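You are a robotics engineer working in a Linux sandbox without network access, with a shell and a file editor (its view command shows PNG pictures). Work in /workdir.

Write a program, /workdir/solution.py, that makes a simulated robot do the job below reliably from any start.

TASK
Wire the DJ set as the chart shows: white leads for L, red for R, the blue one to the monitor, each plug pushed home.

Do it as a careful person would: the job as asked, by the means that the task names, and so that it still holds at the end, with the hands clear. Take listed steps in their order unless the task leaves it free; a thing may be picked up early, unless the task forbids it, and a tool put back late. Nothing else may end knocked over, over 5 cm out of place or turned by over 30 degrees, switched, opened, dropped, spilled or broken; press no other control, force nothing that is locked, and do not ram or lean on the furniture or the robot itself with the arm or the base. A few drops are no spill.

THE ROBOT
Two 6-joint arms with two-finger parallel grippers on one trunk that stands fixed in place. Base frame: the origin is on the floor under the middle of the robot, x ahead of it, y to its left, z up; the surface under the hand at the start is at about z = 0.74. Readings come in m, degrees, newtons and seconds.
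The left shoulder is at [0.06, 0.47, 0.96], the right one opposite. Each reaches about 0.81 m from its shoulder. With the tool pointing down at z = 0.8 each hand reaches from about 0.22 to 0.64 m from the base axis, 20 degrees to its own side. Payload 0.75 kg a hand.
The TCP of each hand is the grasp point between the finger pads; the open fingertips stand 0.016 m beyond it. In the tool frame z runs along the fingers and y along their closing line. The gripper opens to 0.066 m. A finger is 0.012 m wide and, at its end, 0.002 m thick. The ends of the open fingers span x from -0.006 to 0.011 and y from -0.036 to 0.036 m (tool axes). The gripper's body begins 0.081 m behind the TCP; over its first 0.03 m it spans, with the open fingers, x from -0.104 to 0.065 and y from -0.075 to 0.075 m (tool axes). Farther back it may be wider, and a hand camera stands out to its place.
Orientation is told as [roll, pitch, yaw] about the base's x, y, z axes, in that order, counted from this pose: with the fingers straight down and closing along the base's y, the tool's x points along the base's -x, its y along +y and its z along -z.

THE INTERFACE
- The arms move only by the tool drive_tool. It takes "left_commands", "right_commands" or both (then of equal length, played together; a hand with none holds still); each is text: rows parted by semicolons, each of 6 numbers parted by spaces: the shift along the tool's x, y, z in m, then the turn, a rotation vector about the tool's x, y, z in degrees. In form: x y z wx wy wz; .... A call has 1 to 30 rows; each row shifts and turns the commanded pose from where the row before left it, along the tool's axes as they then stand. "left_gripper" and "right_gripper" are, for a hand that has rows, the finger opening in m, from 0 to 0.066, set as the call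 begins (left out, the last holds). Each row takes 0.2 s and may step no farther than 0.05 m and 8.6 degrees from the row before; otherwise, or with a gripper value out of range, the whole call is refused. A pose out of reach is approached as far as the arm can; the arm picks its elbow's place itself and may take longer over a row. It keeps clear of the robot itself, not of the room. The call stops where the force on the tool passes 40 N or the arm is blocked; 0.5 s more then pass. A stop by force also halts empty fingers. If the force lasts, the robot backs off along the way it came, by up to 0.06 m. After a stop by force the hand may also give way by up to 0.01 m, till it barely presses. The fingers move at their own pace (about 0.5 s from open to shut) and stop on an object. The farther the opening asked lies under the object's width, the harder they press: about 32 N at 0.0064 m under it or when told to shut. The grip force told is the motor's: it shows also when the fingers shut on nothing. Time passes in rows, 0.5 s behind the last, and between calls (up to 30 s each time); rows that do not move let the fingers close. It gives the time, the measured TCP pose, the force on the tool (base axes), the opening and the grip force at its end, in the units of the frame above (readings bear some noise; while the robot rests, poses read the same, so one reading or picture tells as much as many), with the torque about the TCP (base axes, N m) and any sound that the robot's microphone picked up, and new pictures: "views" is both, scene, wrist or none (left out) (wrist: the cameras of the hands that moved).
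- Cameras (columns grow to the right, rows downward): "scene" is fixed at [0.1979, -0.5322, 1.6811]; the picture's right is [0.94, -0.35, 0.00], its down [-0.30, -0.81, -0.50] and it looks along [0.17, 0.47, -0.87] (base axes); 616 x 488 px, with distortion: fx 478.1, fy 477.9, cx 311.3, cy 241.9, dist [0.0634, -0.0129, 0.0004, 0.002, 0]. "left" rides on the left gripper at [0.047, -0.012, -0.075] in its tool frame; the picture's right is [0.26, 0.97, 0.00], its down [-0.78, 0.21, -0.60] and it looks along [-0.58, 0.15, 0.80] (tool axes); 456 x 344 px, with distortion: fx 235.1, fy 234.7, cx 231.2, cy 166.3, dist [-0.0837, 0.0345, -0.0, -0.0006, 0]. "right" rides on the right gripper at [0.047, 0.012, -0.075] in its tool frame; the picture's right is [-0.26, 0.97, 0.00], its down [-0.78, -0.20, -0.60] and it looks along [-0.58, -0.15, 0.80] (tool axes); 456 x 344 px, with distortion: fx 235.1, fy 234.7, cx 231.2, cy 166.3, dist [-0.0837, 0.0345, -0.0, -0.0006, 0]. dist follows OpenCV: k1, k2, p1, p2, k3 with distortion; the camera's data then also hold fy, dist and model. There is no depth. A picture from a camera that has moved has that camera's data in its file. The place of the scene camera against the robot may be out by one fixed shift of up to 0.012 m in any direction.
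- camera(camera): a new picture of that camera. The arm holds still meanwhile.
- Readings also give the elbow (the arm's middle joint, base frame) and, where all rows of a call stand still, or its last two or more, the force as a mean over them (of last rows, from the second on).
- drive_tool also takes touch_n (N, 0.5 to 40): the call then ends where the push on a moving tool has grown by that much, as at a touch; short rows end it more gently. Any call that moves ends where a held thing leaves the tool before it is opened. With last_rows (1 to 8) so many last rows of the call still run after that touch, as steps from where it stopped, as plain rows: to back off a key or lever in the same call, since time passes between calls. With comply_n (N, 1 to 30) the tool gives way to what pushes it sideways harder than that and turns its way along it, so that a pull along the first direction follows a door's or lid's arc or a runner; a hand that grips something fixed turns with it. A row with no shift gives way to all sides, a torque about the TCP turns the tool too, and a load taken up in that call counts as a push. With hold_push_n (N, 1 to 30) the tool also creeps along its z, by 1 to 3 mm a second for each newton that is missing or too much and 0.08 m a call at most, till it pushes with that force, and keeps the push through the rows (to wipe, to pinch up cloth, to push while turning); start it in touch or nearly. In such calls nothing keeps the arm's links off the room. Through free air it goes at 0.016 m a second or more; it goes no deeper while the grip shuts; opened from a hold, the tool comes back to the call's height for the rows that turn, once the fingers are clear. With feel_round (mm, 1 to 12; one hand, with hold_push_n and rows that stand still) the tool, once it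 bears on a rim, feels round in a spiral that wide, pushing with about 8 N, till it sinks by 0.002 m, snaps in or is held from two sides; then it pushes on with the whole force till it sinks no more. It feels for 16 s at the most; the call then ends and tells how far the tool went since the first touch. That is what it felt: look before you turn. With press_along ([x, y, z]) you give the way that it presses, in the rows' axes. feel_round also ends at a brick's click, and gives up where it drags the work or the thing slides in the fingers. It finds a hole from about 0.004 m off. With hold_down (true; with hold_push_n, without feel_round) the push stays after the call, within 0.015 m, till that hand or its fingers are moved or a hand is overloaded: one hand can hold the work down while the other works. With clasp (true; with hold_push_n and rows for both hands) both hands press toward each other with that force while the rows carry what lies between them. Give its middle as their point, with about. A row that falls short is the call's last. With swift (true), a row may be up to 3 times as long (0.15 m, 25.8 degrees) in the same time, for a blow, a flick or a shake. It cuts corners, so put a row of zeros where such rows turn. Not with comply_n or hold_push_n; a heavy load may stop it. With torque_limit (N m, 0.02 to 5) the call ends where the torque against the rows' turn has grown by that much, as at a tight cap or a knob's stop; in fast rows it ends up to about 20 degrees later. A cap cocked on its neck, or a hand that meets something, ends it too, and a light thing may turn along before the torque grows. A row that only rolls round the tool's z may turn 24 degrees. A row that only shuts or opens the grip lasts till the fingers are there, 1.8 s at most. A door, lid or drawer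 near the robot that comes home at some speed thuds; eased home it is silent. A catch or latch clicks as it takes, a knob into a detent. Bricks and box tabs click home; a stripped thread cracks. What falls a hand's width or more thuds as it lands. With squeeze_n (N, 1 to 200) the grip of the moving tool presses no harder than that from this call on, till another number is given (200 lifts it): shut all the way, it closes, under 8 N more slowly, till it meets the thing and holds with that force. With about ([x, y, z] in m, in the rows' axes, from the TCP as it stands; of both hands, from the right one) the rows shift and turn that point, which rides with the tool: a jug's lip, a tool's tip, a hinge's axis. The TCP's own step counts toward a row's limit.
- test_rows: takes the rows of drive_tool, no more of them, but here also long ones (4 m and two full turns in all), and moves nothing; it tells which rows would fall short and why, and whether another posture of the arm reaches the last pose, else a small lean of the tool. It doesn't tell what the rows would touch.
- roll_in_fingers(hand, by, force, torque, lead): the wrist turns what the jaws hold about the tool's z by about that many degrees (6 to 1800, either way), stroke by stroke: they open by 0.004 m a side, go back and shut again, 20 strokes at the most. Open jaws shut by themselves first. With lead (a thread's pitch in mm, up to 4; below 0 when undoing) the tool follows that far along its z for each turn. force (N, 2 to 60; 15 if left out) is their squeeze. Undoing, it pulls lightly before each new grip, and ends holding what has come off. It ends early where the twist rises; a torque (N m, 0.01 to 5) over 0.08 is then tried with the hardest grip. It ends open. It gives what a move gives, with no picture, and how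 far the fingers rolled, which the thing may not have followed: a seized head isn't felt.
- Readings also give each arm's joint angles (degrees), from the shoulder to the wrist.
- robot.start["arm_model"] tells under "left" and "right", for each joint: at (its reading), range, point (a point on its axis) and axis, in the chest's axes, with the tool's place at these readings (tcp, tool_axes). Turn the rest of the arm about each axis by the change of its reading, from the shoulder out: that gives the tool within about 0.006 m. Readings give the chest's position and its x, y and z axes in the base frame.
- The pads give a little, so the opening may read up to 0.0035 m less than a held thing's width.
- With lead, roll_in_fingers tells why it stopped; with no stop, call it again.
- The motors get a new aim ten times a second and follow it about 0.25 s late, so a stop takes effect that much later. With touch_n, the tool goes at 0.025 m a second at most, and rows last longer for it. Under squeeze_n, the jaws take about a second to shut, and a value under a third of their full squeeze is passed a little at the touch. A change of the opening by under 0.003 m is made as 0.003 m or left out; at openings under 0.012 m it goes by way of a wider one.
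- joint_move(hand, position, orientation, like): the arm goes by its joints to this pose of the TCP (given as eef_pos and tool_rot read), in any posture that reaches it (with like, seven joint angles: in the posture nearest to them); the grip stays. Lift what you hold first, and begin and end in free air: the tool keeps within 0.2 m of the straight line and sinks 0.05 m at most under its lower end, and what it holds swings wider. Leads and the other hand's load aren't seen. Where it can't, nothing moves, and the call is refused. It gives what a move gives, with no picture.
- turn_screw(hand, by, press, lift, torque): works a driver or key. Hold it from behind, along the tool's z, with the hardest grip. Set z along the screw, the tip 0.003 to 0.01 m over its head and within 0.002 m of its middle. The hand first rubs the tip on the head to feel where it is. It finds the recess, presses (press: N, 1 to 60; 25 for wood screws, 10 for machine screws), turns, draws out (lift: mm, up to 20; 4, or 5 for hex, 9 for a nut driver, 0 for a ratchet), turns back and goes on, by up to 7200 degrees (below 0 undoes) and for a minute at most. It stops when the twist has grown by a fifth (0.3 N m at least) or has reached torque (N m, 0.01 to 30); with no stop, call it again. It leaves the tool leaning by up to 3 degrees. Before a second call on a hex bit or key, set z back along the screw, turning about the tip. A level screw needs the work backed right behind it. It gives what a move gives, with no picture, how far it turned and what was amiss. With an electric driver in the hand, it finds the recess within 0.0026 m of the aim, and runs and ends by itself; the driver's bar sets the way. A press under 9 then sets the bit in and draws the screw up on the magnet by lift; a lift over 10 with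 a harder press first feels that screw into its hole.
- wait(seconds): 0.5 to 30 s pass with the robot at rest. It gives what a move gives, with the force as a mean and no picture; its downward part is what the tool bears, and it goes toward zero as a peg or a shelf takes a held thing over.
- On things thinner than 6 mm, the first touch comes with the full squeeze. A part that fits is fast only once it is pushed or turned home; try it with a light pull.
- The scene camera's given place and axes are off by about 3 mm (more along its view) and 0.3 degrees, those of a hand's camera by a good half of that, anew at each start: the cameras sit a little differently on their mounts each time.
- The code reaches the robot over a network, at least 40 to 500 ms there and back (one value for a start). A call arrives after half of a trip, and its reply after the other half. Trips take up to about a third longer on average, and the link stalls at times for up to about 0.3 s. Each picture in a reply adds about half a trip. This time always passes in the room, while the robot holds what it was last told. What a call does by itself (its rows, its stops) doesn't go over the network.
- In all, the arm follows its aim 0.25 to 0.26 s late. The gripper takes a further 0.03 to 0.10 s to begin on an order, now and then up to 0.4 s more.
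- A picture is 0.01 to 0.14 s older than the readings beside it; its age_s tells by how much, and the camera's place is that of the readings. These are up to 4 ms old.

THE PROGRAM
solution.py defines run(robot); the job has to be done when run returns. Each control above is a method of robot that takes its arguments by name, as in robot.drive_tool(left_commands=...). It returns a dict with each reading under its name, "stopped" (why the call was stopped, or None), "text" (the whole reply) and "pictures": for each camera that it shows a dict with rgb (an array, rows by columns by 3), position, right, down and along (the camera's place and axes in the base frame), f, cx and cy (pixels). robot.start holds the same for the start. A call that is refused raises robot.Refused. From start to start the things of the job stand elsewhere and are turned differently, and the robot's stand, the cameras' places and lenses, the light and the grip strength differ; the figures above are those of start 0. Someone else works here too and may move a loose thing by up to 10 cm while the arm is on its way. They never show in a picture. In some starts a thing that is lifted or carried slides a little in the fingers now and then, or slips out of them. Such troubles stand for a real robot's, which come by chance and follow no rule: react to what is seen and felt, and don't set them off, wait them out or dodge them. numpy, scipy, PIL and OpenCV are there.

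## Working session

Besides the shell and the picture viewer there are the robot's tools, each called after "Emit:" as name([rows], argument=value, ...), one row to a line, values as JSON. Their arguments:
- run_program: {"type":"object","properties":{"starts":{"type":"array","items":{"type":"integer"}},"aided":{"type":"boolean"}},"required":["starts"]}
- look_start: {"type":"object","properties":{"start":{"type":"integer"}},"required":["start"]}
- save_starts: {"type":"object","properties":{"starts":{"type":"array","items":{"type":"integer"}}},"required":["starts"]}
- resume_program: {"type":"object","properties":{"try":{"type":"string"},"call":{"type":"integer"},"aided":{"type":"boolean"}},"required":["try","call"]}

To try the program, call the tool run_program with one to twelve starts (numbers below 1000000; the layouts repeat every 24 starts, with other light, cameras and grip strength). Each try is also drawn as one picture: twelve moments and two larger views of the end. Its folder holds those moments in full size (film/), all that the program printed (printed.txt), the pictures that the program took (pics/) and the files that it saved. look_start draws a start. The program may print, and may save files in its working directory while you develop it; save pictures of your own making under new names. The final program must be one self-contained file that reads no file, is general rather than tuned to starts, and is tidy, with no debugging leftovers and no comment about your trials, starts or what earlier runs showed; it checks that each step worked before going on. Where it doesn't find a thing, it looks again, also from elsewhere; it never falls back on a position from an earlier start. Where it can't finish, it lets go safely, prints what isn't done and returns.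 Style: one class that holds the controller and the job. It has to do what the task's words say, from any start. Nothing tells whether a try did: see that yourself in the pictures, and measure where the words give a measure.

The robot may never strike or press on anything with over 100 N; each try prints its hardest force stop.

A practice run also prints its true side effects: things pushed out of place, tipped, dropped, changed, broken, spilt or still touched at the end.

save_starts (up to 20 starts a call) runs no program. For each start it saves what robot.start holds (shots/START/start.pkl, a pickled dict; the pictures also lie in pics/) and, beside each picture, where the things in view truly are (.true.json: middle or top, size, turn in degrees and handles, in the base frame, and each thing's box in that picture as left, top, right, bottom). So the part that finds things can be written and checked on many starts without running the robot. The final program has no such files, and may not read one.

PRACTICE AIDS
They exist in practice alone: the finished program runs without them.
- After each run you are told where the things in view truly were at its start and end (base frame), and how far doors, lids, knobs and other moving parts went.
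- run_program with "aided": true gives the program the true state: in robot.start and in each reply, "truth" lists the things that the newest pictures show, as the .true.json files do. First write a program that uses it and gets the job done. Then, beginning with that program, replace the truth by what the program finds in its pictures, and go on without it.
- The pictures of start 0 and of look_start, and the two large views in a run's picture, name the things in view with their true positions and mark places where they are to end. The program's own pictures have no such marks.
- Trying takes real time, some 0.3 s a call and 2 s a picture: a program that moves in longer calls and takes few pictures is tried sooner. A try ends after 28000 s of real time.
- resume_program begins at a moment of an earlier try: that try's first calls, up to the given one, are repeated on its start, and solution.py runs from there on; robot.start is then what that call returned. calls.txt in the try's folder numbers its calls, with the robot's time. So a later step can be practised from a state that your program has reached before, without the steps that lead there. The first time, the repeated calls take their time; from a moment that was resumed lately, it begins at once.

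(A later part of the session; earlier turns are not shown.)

View /workdir/v/a.png

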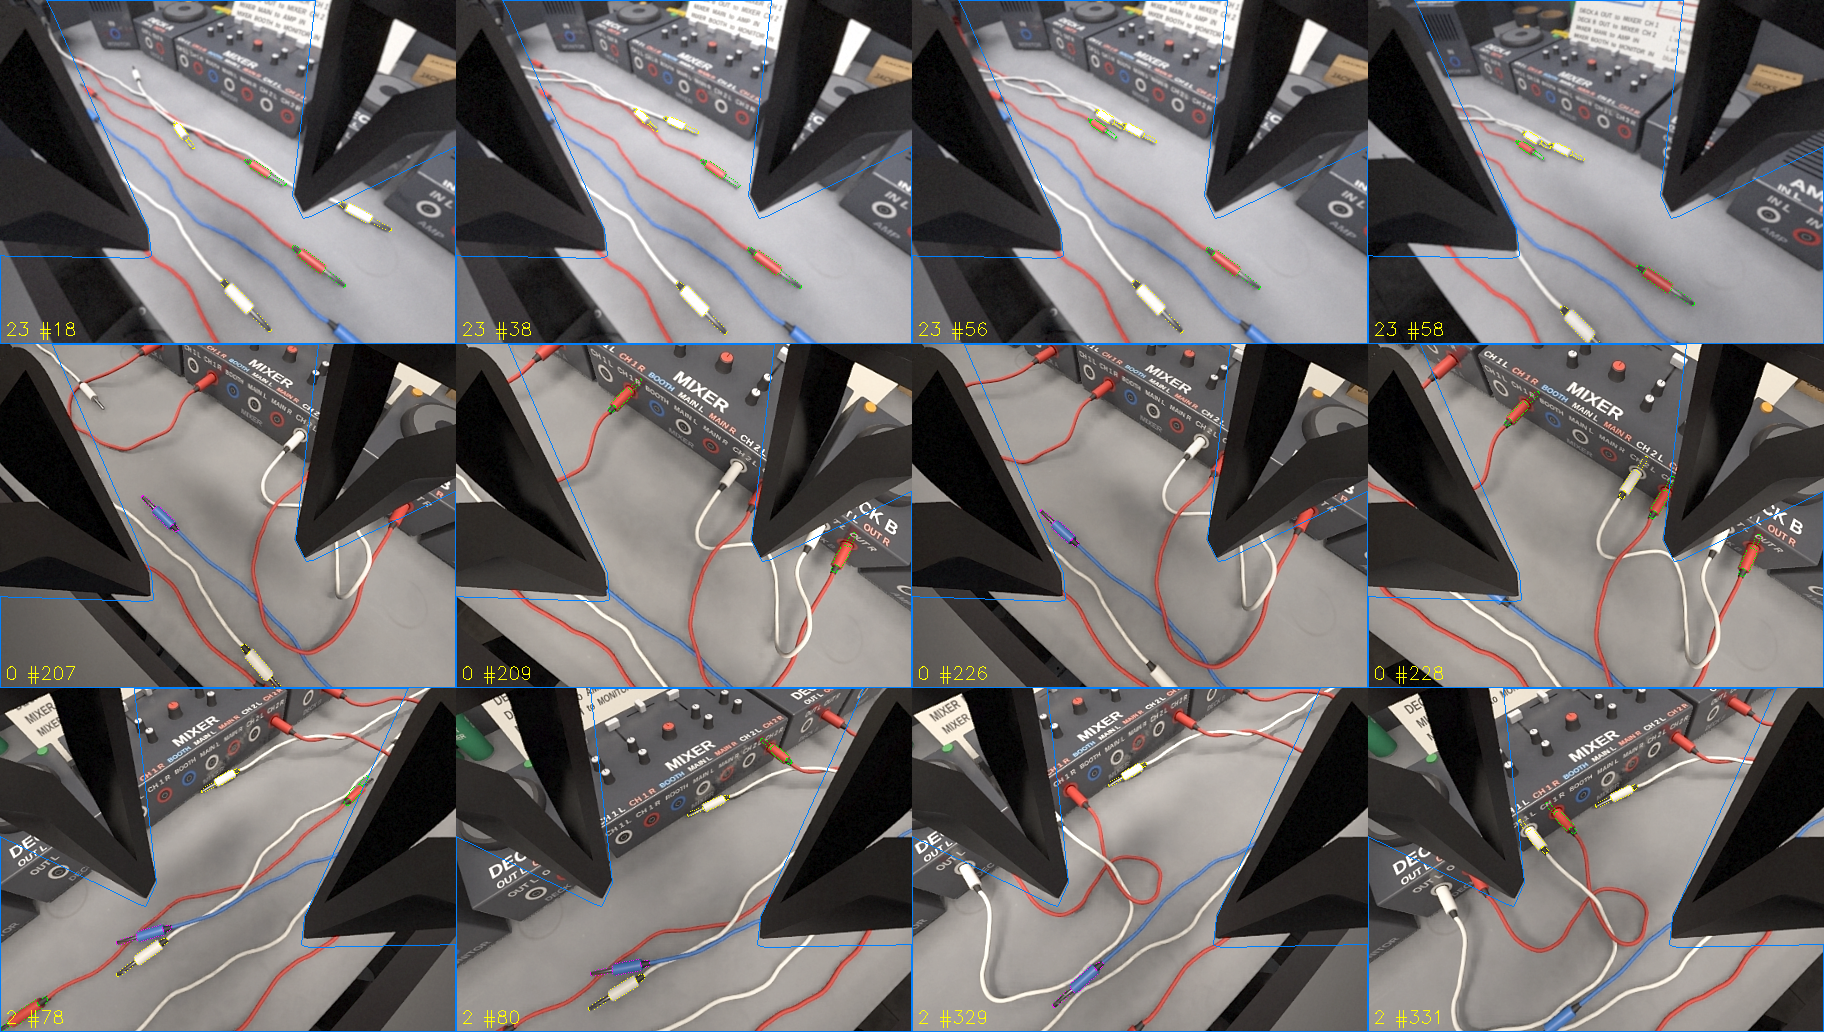

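```bash
cd /workdir/runs; sed -n 274,290p 014_start12/log.txt | cut -c1-190; echo; sed -n 243,300p 014_start2/log.txt | cut -c1-170; sed -n 343,372p 014_start2/log.txt | cut -c1-170
```

```text
== CHOOSE CH 2 R left red [351.8 157.6 746.6] ease 0.32 tilt 30 roll 0
#139 t381.3 pick>travel>move l[346.3 122.3 830.9] F[-4  7  1] o39.6 PIC  
  NOTE r308,347,78 r266,-319,-85 r310,-197,-89 r351,159,84* r195,220,93
  spot [-7. 26.] True
#140 t383.6 pick>move l[350.2 139.5 791.4] F[ 1 -2  2] o25.7 PIC  
     err l [ 1.5 -3.   2.3] [-0.5 -0.5  0.2] sag [ 0.  -0.8 -0.4  0.1  0.4 -0.1] play [0.1 1.  0.4 0.2 0.1 0.1]
#141 t386.2 pick>feel l[354.4 141.5 774.7] F[-4  7 17] o25.1   
#142 t387.9 pick>feel l[353.7 140.7 774.1] F[ 1  0 20] o24.6   
#143 t389.8 pick>feel l[353.8 140.7 772.5] F[ 3 -2 20] o25.1   
#144 t391.9 pick>grip l[357.4 142.1 769.6] F[ 4  0 13] o14.5   
#145 t394.6 pick>move l[364.  104.9 823. ] F[12  7 -6] o7.7 PIC  
     err l [13.7 12.1 -2.3] [ 1.2 -0.9  1.3] sag [ 0.  -1.  -0.4  0.3  0.4 -0.1] play [0.1 1.  0.4 0.3 0.1 0.2]
  held False [ 2.   0.  20.5] tilt 30.0 yaw -0.0 tip [-38.9   0.   44.2] share 0.21
#146 t398.8 line_up>travel>move l[401.   39.6 797.8] F[-5 13  3] o7.0 PIC  STOP stopped in row 15 (left hand): the arm was blocked; the commanded pose is now the measured one
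!! Setback: stopped in row 15 (left hand): the arm was blocked; the commanded pose is now the measured one

== CHOOSE CH 1 R right red [ 335.9 -134.2  745.4] ease 0.40 tilt 18 roll 20
#126 t284.1 pick>travel>move l[234.3 416.3 997.9] F[ 4 -2  1] o39.7   
#127 t290.9 pick>travel>move r[ 301.6 -201.2  881.3] F[-3 -4  1] o39.7   
#128 t293.4 pick>travel>move r[334.2 -95.1 825.4] F[-4 -8  0] o39.7 PIC  
  NOTE r230,214,92 r335,-136,-130* r247,-334,-88
  spot [-5. 26.] False
#129 t295.2 pick>move r[ 330.8 -122.8  787.5] F[ 5  6 -4] o25.6 PIC  
#130 t297.3 pick>feel r[ 337.3 -128.   763.3] F[1 1 2] o25.6   
#131 t298.7 pick>grip r[ 337.6 -128.3  762.9] F[-4 -3  5] o12.4   
#132 t300.4 pick>move r[ 322.2 -115.8  817.3] F[ 0  0 -4] o12.4 PIC  
  held True [ 1.4  1.7 16.5] tilt 17.1 yaw 0.0 tip [-43.8   1.7  30.4] share 0.94
#133 t307.2 line_up>travel>move r[393.6  55.3 814.4] F[-2 -3  2] o12.0   
#134 t308.4 line_up>travel>move r[394.3  60.1 799.4] F[-2 -5  2] o12.0 PIC  
     err r [-3.2 -2.1 -3.4] [-0.8  0.3  0.4] sag [-0.  -0.8 -0.3 -0.1 -0.   0.1] play [0.2 1.  0.4 0.2 0.3 0.2]
  held True [ 2.8  2.2 16.3] tilt 15.2 yaw -0.3 tip [-42.8   2.   28.7] share 0.84
  ring CH 1 R True [521.6  64.1 783.7] 1.0 share 1.00 1
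#135 t310.8 line_up>move r[441.8  61.1 796.1] F[-6 -8  1] o12.0 PIC  
  held True [ 2.8  2.1 16.7] tilt 15.0 yaw -0.5 tip [-42.9   1.6  28.9] share 0.79
  ring CH 1 R True [522.4  64.1 783.5] 1.0 share 1.00 2
#136 t312.3 line_up>move r[462.4  54.1 797.9] F[-6 -8  2] o12.0 PIC  
  held True [ 2.6  2.1 17.3] tilt 14.4 yaw -0.3 tip [-43.2   1.8  29.1] share 0.87
  ring CH 1 R True [521.5  64.  783.9] 1.0 share 0.98 3
  tip gap 10.9 miss [-0.   0.7 -0.7] -> 0.4886921905584123
#137 t313.9 enter>move r[467.5  53.2 797.9] F[-7 -8  2] o12.0   
#138 t315.7 enter>feel r[476.5  54.2 799.2] F[-8 -9  2] o12.0   
#139 t316.9 enter>push r[481.   54.3 799.1] F[-8 -8  2] o12.0   
  tip gap -7.5 miss [-0.   0.8  0.5] force 0
#140 t318.1 enter>push r[482.1  54.8 798.4] F[-12 -11   4] o12.0   
  tip gap -8.5 miss [-0.   1.5 -0.5] force 0
#141 t319.4 enter>push r[484.1  54.3 798.4] F[-10  -5   2] o12.0   
  tip gap -10.4 miss [-0.   1.4 -0.6] force 4
  tip gap -10.4 miss [-0.   1.4 -0.6] -> True
#142 t320.6 push_home>push r[484.3  54.7 798.3] F[-13 -12   6] o12.0   
  tip gap -10.6 miss [-0.   1.7 -0.8] force 0
#143 t321.9 push_home>push r[484.5  55.  798.3] F[-11  -2   6] o12.0   
  tip gap -10.7 miss [-0.  2. -1.] force 4
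#144 t323.1 push_home>push r[484.8  55.  798.1] F[-17  -4  12] o12.0   
  tip gap -11.0 miss [-0.   2.1 -1.2] force 8
#145 t324.3 push_home>push r[485.2  54.8 798.1] F[-24  -9   6] o12.0   
  tip gap -11.4 miss [-0.   1.9 -1.3] force 12
#146 t325.6 push_home>push r[485.5  54.8 798.1] F[-32 -14   5] o12.0   
  tip gap -11.6 miss [-0.   1.9 -1.4] force 16
#147 t326.8 push_home>push r[485.9  54.7 798.3] F[-26  -6   4] o12.0   
  tip gap -12.1 miss [-0.   1.8 -1. ] force 20
#148 t328.3 push_home>push r[513.3  38.  804.4] F[-2 -2 -1] o0.0   STOP stopped in row 3 (right hand): the held thing left the tool; the commanded pose is now the measure
  tip gap -40.0 miss [  0.3 -18.    6. ] force 24
#149 t329.3 push_home>ease_off r[513.6  38.6 805.1] F[-1 -1 -3] o0.0 PIC  
  held False [ 2.6  2.1 17.3] tilt 14.4 yaw -0.3 tip [-43.2   1.8  29.1] share 0.04
#150 t330.6 push_home>ease_off r[513.6  39.4 806.1] F[ 2  2 -4] o0.0 PIC  
  held False [ 2.6  2.1 17.3] tilt 14.4 yaw -0.3 tip [-43.2   1.8  29.1] share 0.04
  tip gap -25.5 miss [  0.3 -16.6   7.8] -> None
#151 t332.3 release>grip r[513.4  41.  809.4] F[-3 -2 -3] o26.0   
#152 t334.1 release>move r[505.7  19.7 870.8] F[ 8  8 -1] o26.0   
     err r [ 4.2  1.4 17.8] [ 1.3 -1.4  0.1] sag [-0.1 -0.8 -0.4 -0.  -0.2 -0.1] play [0.2 1.  0.4 0.2 0.2 0.4]
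== RESULT CH 1 R in device [537.9 -25.7 783.9]
#153 t335.0 let_go>anchor r[505.4  19.9 870.9] F[4 4 0] o26.0   
#154 t338.7 check>travel>move r[ 234.  -424.8 1000.4] F[5 2 1] o26.0   
#155 t342.0 check>travel>move l[474.1  52.6 836.3] F[-4  6  2] o49.8 PIC  
#177 t372.4 check>travel>move l[451.4  42.  840.2] F[ 0 -1  2] o49.8 PIC  
  ring CH 1 R True [525.1  63.8 783.4] 1.0 share 0.78 1
== INSPECT CH 1 R in gap -17.8
#178 t373.8 check>move l[467.   54.3 828. ] F[0 0 1] o23.7   
#179 t375.9 check>feel l[468.2  53.6 799.2] F[ 1 -1  2] o23.7   
#180 t377.3 check>grip l[467.7  54.1 798.3] F[-3  1  7] o7.3   
#181 t378.5 check>push l[468.1  53.3 798.5] F[-12  12   2] o7.3   
  tip gap -18.7 miss [-0.   0.2 -1.3] force 0
#182 t379.8 check>push l[468.3  53.4 798.5] F[-11   4   6] o7.3   
  tip gap -18.9 miss [-0.   0.5 -1.4] force 4
#183 t381.0 check>push l[468.5  53.6 798.4] F[-22  11   6] o7.3   
  tip gap -19.0 miss [-0.   0.6 -1.8] force 8
#184 t382.2 check>push l[468.6  54.  798.2] F[-19   3   9] o7.3   
  tip gap -19.1 miss [-0.   1.3 -2. ] force 12
#185 t383.5 check>push l[468.7  54.2 798.2] F[-29   8   7] o7.3   
  tip gap -19.1 miss [-0.   1.6 -2.3] force 16
#186 t384.7 check>push l[468.7  54.4 798.2] F[-33   8   3] o7.3   
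  tip gap -19.1 miss [-0.   2.1 -2.3] force 20
#187 t385.9 check>push l[468.9  54.4 798.2] F[-33   7   5] o7.3   
  tip gap -19.3 miss [-0.   2.1 -2.3] force 24
#188 t387.2 check>push l[469.1  54.5 798.2] F[-33   4   6] o7.3   
  tip gap -19.5 miss [-0.   2.2 -2.3] force 28
#189 t388.2 check>ease_off l[468.4  53.6 798.5] F[-2  1 -2] o7.3   
#190 t389.6 check>release>grip l[468.7  53.1 798.6] F[ 3 -3  0] o26.5   
#191 t391.5 check>release>move l[455.6  53.3 846.3] F[ 6 -6 -3] o26.5   
#192 t392.6 check>travel>move l[464.1  53.5 839.8] F[ 1 -2  2] o50.4 PIC  
  ring CH 1 R True [522.6  63.9 783.4] 1.0 share 1.00 1
== INSPECT CH 1 R in gap -19.1
#193 t393.7 check>move l[465.   53.8 829.2] F[1 0 2] o24.4   
#194 t396.0 check>feel l[466.6  53.5 799.6] F[ 0 -1  3] o24.4   
```

View /workdir/runs/014_start12/film.png

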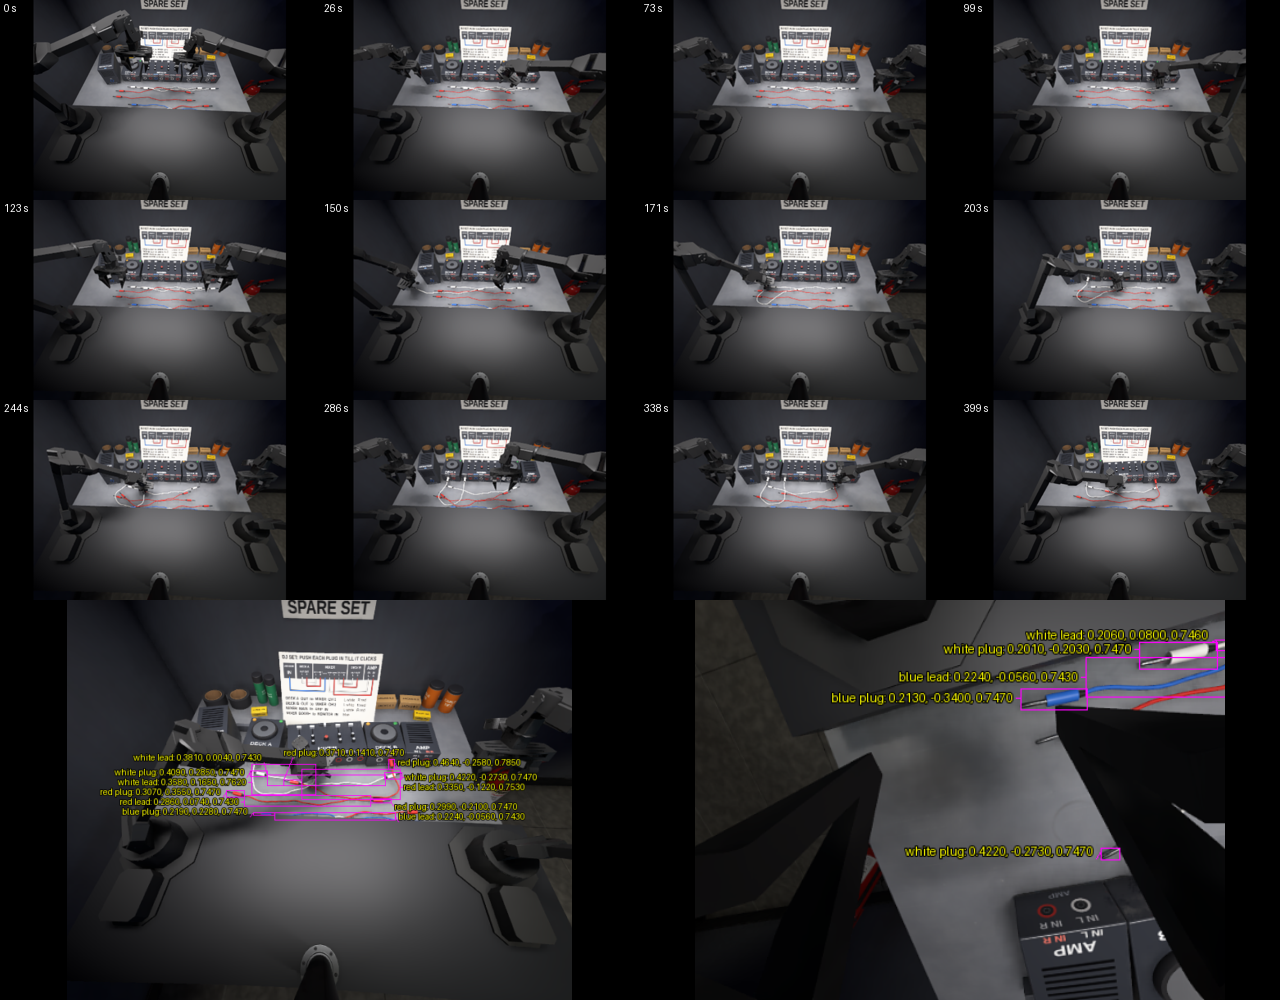

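```bash
cd /workdir; ls; wc -l src/*.py; cat src/00_head.py src/10_motion.py
```

```text
dev
pics
runs
shots
solution.py
src
src_old
start0
v
  157 src/00_head.py
  201 src/10_motion.py
   94 src/15_space.py
  319 src/20_vision.py
  111 src/30_calib.py
   93 src/40_track.py
  149 src/50_pick.py
  183 src/60_insert.py
  171 src/70_job.py
 1478 total
"""Wire a DJ set: seven leads, fourteen plugs, two arms.

The hand cameras find the sockets and the plugs and calibrate the arms on them.  Each lead is
taken by one plug and drawn along, which shows its other plug and brings that within reach.
Each plug is measured in the fingers, lined up with its socket and pushed until it snaps home.
Lengths are in m, forces in N, angles in radians unless a name says degrees.
"""
import itertools
from types import SimpleNamespace as Record

import cv2
import numpy as np
from scipy.linalg import block_diag
from scipy.optimize import linear_sum_assignment
from scipy.spatial import ConvexHull
from scipy.spatial.transform import Rotation

SIDES = ("left", "right")
OUTWARD = {"left": 1, "right": -1}
OTHER = {"left": "right", "right": "left"}
COLOURS = ("white", "red", "blue")
BRIGHT, SEEN = 3, 4  # Picture layers after those of the three colours.
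X, Y, Z = np.eye(3)
DEG = np.pi / 180
FINGERS_DOWN = np.diag([-1.0, 1.0, -1.0])

TABLE, TABLE_HALF = 0.74, 0.65
PLATFORM_EDGE, PLATFORM_TOP = 0.185, 0.837  # The plate that carries the arms.
SOCKET_HEIGHT = 0.785
RING_INNER, RING_OUTER = 0.0085, 0.01255
# Places along the row count from the mixer's middle to the left; loose devices may stand askew.
DEVICES = {name: Record(along=along, half=half, top=top, loose=loose) for name, along, half, top, loose in (
    ("monitor", 0.388, 0.055, 0.915, True),
    ("deck A", 0.245, 0.075, 0.826, False),
    ("mixer", 0.0, 0.16, 0.826, False),
    ("deck B", -0.245, 0.075, 0.826, False),
    ("amp", -0.3955, 0.065, 0.826, True))}
SOCKETS = {name: Record(colour=colour, device=device, along=along) for name, colour, device, along in (
    ("MONITOR IN", "blue", "monitor", 0.388),
    ("DECK A OUT L", "white", "deck A", 0.2675),
    ("DECK A OUT R", "red", "deck A", 0.2225),
    ("CH 1 L", "white", "mixer", 0.135),
    ("CH 1 R", "red", "mixer", 0.09),
    ("BOOTH", "blue", "mixer", 0.045),
    ("MAIN L", "white", "mixer", 0.0),
    ("MAIN R", "red", "mixer", -0.045),
    ("CH 2 L", "white", "mixer", -0.09),
    ("CH 2 R", "red", "mixer", -0.135),
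    ("DECK B OUT L", "white", "deck B", -0.2225),
    ("DECK B OUT R", "red", "deck B", -0.2675),
    ("AMP IN L", "white", "amp", -0.373),
    ("AMP IN R", "red", "amp", -0.418))}
# The chart: each lead's outer socket and its socket on the mixer.
CHART = (("DECK A OUT L", "CH 1 L"), ("DECK A OUT R", "CH 1 R"),
         ("DECK B OUT L", "CH 2 L"), ("DECK B OUT R", "CH 2 R"),
         ("AMP IN L", "MAIN L"), ("AMP IN R", "MAIN R"), ("MONITOR IN", "BOOTH"))
MATE = {**dict(CHART), **{inner: outer for outer, inner in CHART}}

# A plug along its axis, from the middle of its coloured body toward the tip.
CONE_END, BODY_HALF, PIN_TIP = -0.0285, 0.0178, 0.0473
BODY_RADIUS, PIN_RADIUS = 0.0067, 0.0031
HOME = BODY_HALF - PIN_TIP  # The gap between tip and face when the plug is home.
LEAD_LENGTH = 0.565  # Between the bodies of a taut lead.
GRIP_AT, SHOVE_AT = -0.005, -0.029  # Where the pads hold the body, and where they lie behind it.

# Corners of the finger at positive y, from its pad's plane, and the pad's middle, in tool axes.
FINGER = np.array([[10, 0, 17], [10, 3, 17], [-1, 0, 16], [-1, 3, 16], [21, 7, -36], [20, 23, -34],
                   [27, 12, -55], [27, 24, -55], [-32, 5, -55], [-32, 24, -55],
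                   [8, 5, -62], [18, 10, -70], [18, 24, -70], [-36, 5, -78], [-36, 24, -78]]) / 1000
PAD = np.array([0.0045, 0.0, 0.011])
# Corners at positive y of the hand's rail, bracket, camera and wrist, in mm.
HAND_PARTS = (
    [(x, y, z) for x, y in ((-24, 76), (24, 76), (-38, 40), (34, 40)) for z in (-81, -112)],
    [(-104, 24, -95), (-62, 24, -112), (-72, 24, -140), (-114, 24, -123)],
    [(x, 25, z) for x in (36, 65) for z in (-66, -97)],
    [(x, 35, z) for x in (-35, 35) for z in (-112, -230)])

# Joints from the shoulder out: stiffness (N m / rad), play from friction, sag, limits.
STIFFNESS = np.array([2.1, 4.5, 5.7, 2.0, 3.4, 2.0]) / DEG
PLAY = np.array([0.17, 0.95, 0.5, 0.25, 0.25, 0.22]) * DEG
SAG = np.array([0.0, -0.8, -0.2, 0.0, 0.0, 0.0]) * DEG
LOWEST = np.array([-110, -90, 34, -130, 10, -172]) * DEG
HIGHEST = np.array([110, 69, 170, 130, 125, 172]) * DEG

# Poses of the left hand for looking (x, y, z, heading and tilt in degrees); the right one mirrors them.
CALIBRATION_TOUR = ((0.33, 0.12, 0.92, 0, 20), (0.36, 0.17, 0.9, 40, 20), (0.35, 0.25, 0.92, -70, 15),
                    (0.33, 0.28, 0.92, 0, 15), (0.33, 0.44, 0.95, 0, 5), (0.33, 0.33, 0.92, 80, 15))
SURVEYS = (((0.23, 0.42, 1.0, 0, -18), (0.23, 0.26, 1.0, 0, -18), (0.23, 0.1, 1.0, 0, -18)),
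           ((0.33, 0.5, 0.98, 0, -22), (0.33, 0.34, 0.98, 0, -22), (0.33, 0.18, 0.98, 0, -22),
            (0.3, 0.04, 0.98, -20, -15)),
           ((0.33, 0.45, 0.96, -80, -10), (0.35, 0.3, 0.94, -80, -5), (0.33, 0.15, 0.94, -80, 0),
            (0.3, 0.12, 0.94, 70, -5)))


def unit(v):
    return v / np.linalg.norm(v, axis=-1, keepdims=True)


def norm(v):
    return np.linalg.norm(v, axis=-1)


def turn(vector):
    """The rotation matrix of a rotation vector."""
    return cv2.Rodrigues(np.asarray(vector, float))[0]


def turn_of(matrix):
    """The rotation vector of a rotation matrix."""
    return Rotation.from_matrix(matrix).as_rotvec()


def level(heading):
    """The level unit vector with this heading."""
    return np.array([np.cos(heading), np.sin(heading), 0.0])


def heading_of(v):
    return np.arctan2(v[1], v[0])


def attitude(heading, tilt, roll=0.0):
    """Tool axes over a level plug: fingers tilted toward its tip, then rolled round it."""
    return turn(Z * heading) @ turn(X * roll) @ turn(-Y * tilt) @ FINGERS_DOWN


def lattice(xs, ys, zs):
    return np.stack(np.meshgrid(xs, ys, zs, indexing="ij"), -1)


def wireframe(corners):
    """Points along the edges of the convex hull of these corners."""
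    edges = {pair for face in ConvexHull(corners).simplices for pair in itertools.combinations(sorted(face), 2)}
    return np.vstack([np.linspace(corners[a], corners[b], int(norm(corners[a] - corners[b]) / 0.008) + 2)
                      for a, b in sorted(edges)])


class Wiring:
    """The controller of both arms and the job."""

    def __init__(self, robot):
        self.robot = robot
        self.reply = robot.start
        self.arms = {side: self.build_arm(side) for side in SIDES}
        for side in SIDES:
            self.arms[side].command = self.joints(side)
        self.finger_shape = wireframe(FINGER)
        self.hand_shape = np.vstack([wireframe(np.vstack([part, np.multiply(part, [1, -1, 1])]) / 1000)
                                     for part in HAND_PARTS])
        self.devices = {}
        self.state = dict.fromkeys(SOCKETS, "empty")  # Then "in", "home" and at last "checked".
        self.checks = dict.fromkeys(SOCKETS, 0)
        self.plugs = [Record(colour=socket.colour, centre=None, axis=None, seen=False, socket=None, tries=0, misgrips=0)
                      for socket in SOCKETS.values()]
        self.overview = []
        self.snapped = False

    # ---- Kinematics ----

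    def build_arm(self, side):
        model = self.robot.start["arm_model"][side]
        used = [0, 1, 3, 4, 5, 6]
        chest = np.array(self.robot.start["chest position"])
        q = np.radians(model["at"])[used]
        points, axes = np.array(model["point"])[used] + chest, np.array(model["axis"])[used]
        shoulder, elbow, wrist = points[1], points[2], points[4]
        tool = Rotation.from_matrix(np.array(model["tool_axes"]).T).as_matrix()
        signs = np.sign([axes[0, 2], 1, 1, axes[3] @ (wrist - elbow), 1, axes[5] @ tool[:, 2]])
        frames = self.frames(q * signs)
        picture = self.robot.start["pictures"][side]
        place, rotation = self.read_pose(side)
        camera = rotation.T @ np.column_stack([picture[k] for k in ("right", "down", "along")])
        return Record(
            signs=signs, shoulder=shoulder, upper=frames[1].T @ (elbow - shoulder),
            fore=norm(wrist - elbow), hand=tool.T @ (model["tcp"] + chest - wrist),
            flange=frames[5].T @ tool,
            mount=(rotation.T @ (picture["position"] - place), Rotation.from_matrix(camera).as_matrix()),
            offset=np.zeros(6), mount_shift=np.zeros(3), mount_turn=np.zeros(3),
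            sag=SAG.copy(), play=PLAY.copy(), command=None, adrift=True, opening=0.066, held=None)

    @staticmethod
    def frames(a):
        """The axes of the links for the signed joint angles a."""
        steps = (Z * a[0], Y * a[1], Y * (a[2] - np.pi / 2), X * a[3], Y * a[4], X * a[5])
        return list(itertools.accumulate(map(turn, steps), np.matmul))

    def forward(self, side, q, jacobian=False):
        arm = self.arms[side]
        f = self.frames(q * arm.signs)
        elbow = arm.shoulder + f[1] @ arm.upper
        wrist = elbow + f[2][:, 0] * arm.fore
        rotation = f[5] @ arm.flange
        place = wrist + rotation @ arm.hand
        if not jacobian:
            return place, rotation
        axes = np.array([m[:, k] for m, k in zip(f, (2, 1, 1, 0, 1, 0))]) * arm.signs[:, None]
        pivots = np.array([arm.shoulder, arm.shoulder, elbow, wrist, wrist, wrist])
        return np.vstack([np.cross(axes, place - pivots).T, axes.T])

    def inverse(self, side, place, rotation, near=None):
        """Joint angles for a pose, in the posture nearest to near; short of it if out of reach."""
        arm = self.arms[side]
        reach = place - rotation @ arm.hand - arm.shoulder
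        upper, span = norm(arm.upper), norm(reach)
        bend = np.arccos(np.clip((span**2 - upper**2 - arm.fore**2) / (2 * upper * arm.fore), -1, 1))
        lean = (np.arctan2(norm(reach[:2]), reach[2])
                - np.arctan2(arm.fore * np.sin(bend), upper + arm.fore * np.cos(bend)))
        kink = np.arctan2(arm.upper[0], arm.upper[2])
        base = [heading_of(reach), lean - kink, bend + kink]
        m = self.frames(base + [0, 0, 0])[2].T @ rotation @ arm.flange.T
        wrist = np.array([np.arctan2(m[1, 0], -m[2, 0]), np.arccos(np.clip(m[0, 0], -1, 1)),
                          np.arctan2(m[0, 1], m[0, 2])])
        q = np.r_[base, wrist] * arm.signs
        if near is None:
            return q
        flipped = q * [1, 1, 1, 1, -1, 1] + [0, 0, 0, np.pi, 0, np.pi]
        options = [near + (o - near + np.pi) % (2 * np.pi) - np.pi for o in (q, flipped)]
        return min(options, key=lambda o: norm(o - near))

    def read_pose(self, side):
        rotation = Rotation.from_euler("xyz", self.reply[side + "_tool_rot"], degrees=True).as_matrix()
        return np.array(self.reply[side + "_eef_pos"]), rotation @ FINGERS_DOWN

    def joints(self, side):
        near = np.radians(self.reply[side + "_joint angles"])[[0, 1, 3, 4, 5, 6]]
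        return self.inverse(side, *self.read_pose(side), near)

    def pose(self, side):
        """The calibrated pose of the tool."""
        return self.forward(side, self.joints(side) + self.arms[side].offset)

    def solve(self, side, place, rotation):
        """The joint readings at which the tool truly has this pose."""
        return self.inverse(side, np.asarray(place, float), rotation) - self.arms[side].offset

    def margin(self, side, place, rotation):
        """How far the joints stay from their limits and singular postures, in degrees."""
        q = self.solve(side, place, rotation)
        return np.minimum(q - LOWEST, HIGHEST - q).min() / DEG

    # ---- Motion ----

    def route(self, side, goals, step):
        """Joint readings along straight lines of the tool through the goal poses."""
        offset = self.arms[side].offset
        q, path = self.joints(side), []
        for place, rotation in goals:
            goal, begin = self.solve(side, place, rotation), q
            start, end = self.forward(side, begin + offset)[0], self.forward(side, goal + offset)[0]
            count = int(max(norm(end - start) / step, np.abs(goal - begin).max() / (7 * DEG))) + 1
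            for share in np.arange(1, count + 1) / count:
                q = begin + (goal - begin) * share
                for _ in range(3):
                    miss = start + (end - start) * share - self.forward(side, q + offset)[0]
                    lever = self.forward(side, q + offset, True)[:3, :3]
                    q = q + np.r_[np.linalg.solve(lever.T @ lever + 1e-4 * np.eye(3), lever.T @ miss), 0, 0, 0]
                path.append(q)
        return path

    def slack(self, side, q):
        """The joints' sag and play in a posture; those of the shoulder grow with the reach."""
        arm, (place, rotation) = self.arms[side], self.forward(side, q)
        load = np.eye(6)[1] * (norm((place - rotation @ arm.hand - arm.shoulder)[:2]) - 0.35)
        return arm.sag - 4.4 * DEG * load, arm.play + 1.85 * DEG * load

    def lead_ahead(self, side, path):
        """Commands that make the soft joints follow a path, and each joint's last direction."""
        before = self.joints(side)
        sag, play = self.slack(side, before)
        lead = np.clip((self.arms[side].command - before - sag) / play, -1, 1)
        commands, run = [], np.zeros(6)
        for q in path:
            change = q - before
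            run = np.where(run * change > 0, run + change, change)
            lead = np.clip(lead + change / (0.03 * DEG), -1, 1)
            sag, play = self.slack(side, q)
            commands.append(q + sag + play * lead)
            before = q
        return commands, run

    def rows(self, side, commands):
        """The commands as (row text, command) pairs, each within the limits of a row."""
        rows, last = [], self.arms[side].command
        place, rotation = self.forward(side, last)
        waiting = list(commands)
        while waiting:
            new_place, new_rotation = self.forward(side, waiting[0])
            shift, twist = rotation.T @ (new_place - place), turn_of(rotation.T @ new_rotation) / DEG
            if norm(shift) > 0.049 or norm(twist) > 8.4:
                waiting.insert(0, (last + waiting[0]) / 2)
                continue
            last, place, rotation = waiting.pop(0), new_place, new_rotation
            rows.append((" ".join(f"{v:.6f}" for v in (*shift, *twist)), last))
        return rows

    def send(self, commands, opening=None, look=False, **options):
        """Play joint commands on one or both arms; True if nothing stopped them."""
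        rows = {side: self.rows(side, c) for side, c in commands.items()}
        count = max(map(len, rows.values()))
        for side, own in rows.items():
            own += [("0 0 0 0 0 0", own[-1][1])] * (count - len(own))
            if opening is not None:
                self.arms[side].opening = options[side + "_gripper"] = opening
        for first in range(0, count, 30):
            parts = {side: own[first:first + 30] for side, own in rows.items()}
            texts = {side + "_commands": ";".join(text for text, _ in part) for side, part in parts.items()}
            if look and first + 30 >= count:
                options["views"] = "wrist"
            self.reply = self.robot.drive_tool(**texts, **options)
            self.snapped |= "snap" in str(self.reply.get("heard"))
            rebased = "measured one" in self.reply["text"]
            for side, part in parts.items():
                self.arms[side].command = self.joints(side) if rebased else part[-1][1]
                self.arms[side].adrift |= rebased or bool(self.reply["stopped"])
            if self.reply["stopped"]:
                return False
        return True

    def move(self, goals, step=0.04, **options):
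        """Move one or both tools through poses in free air, learning the joints' sag and play."""
        plans = {side: self.lead_ahead(side, self.route(side, poses, step)) for side, poses in goals.items()}
        arrived = self.send({side: plan[0] + plan[0][-1:] for side, plan in plans.items()}, **options)
        for side, (_, run) in plans.items():
            self.check_grip(side)
            if not arrived:
                raise RuntimeError(self.reply["stopped"])
            arm, q = self.arms[side], self.joints(side)
            (sag, play), sense = self.slack(side, q), np.sign(run) * (np.abs(run) > 0.25 * DEG)
            surprise = np.clip(arm.command - q - sag - play * sense, -0.6 * DEG, 0.6 * DEG) * np.abs(sense)
            surprise *= not arm.adrift
            arm.sag += 0.35 * surprise
            arm.play = np.clip(arm.play + 0.2 * surprise * sense, 0.4 * PLAY, 2.5 * PLAY)

    def feel(self, side, poses, step, **options):
        """Move a tool through poses where it may touch something."""
        commands, _ = self.lead_ahead(side, self.route(side, poses, step))
        if not self.send({side: commands + commands[-1:]}, **options):
            raise RuntimeError(self.reply["stopped"])
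        self.check_grip(side)

    def grip(self, side, opening, **options):
        self.send({side: [self.arms[side].command] * 3}, opening, **options)

    def check_grip(self, side):
        if self.arms[side].held and self.reply[side + "_opening"] < 0.004:
            raise RuntimeError("a plug slipped out of the %s hand" % side)

    def anchor(self, side):
        """Command the present pose outright, since rows only add to what was commanded before."""
        arm = self.arms[side]
        place, rotation = self.forward(side, arm.command)
        angles = Rotation.from_matrix(rotation @ FINGERS_DOWN).as_euler("xyz", degrees=True)
        self.reply = self.robot.joint_move(hand=side, position=place.tolist(), orientation=angles.tolist(),
                                           like=self.reply[side + "_joint angles"])
        arm.adrift = "measured one" in self.reply["text"]
        if arm.adrift:
            arm.command = self.joints(side)
```

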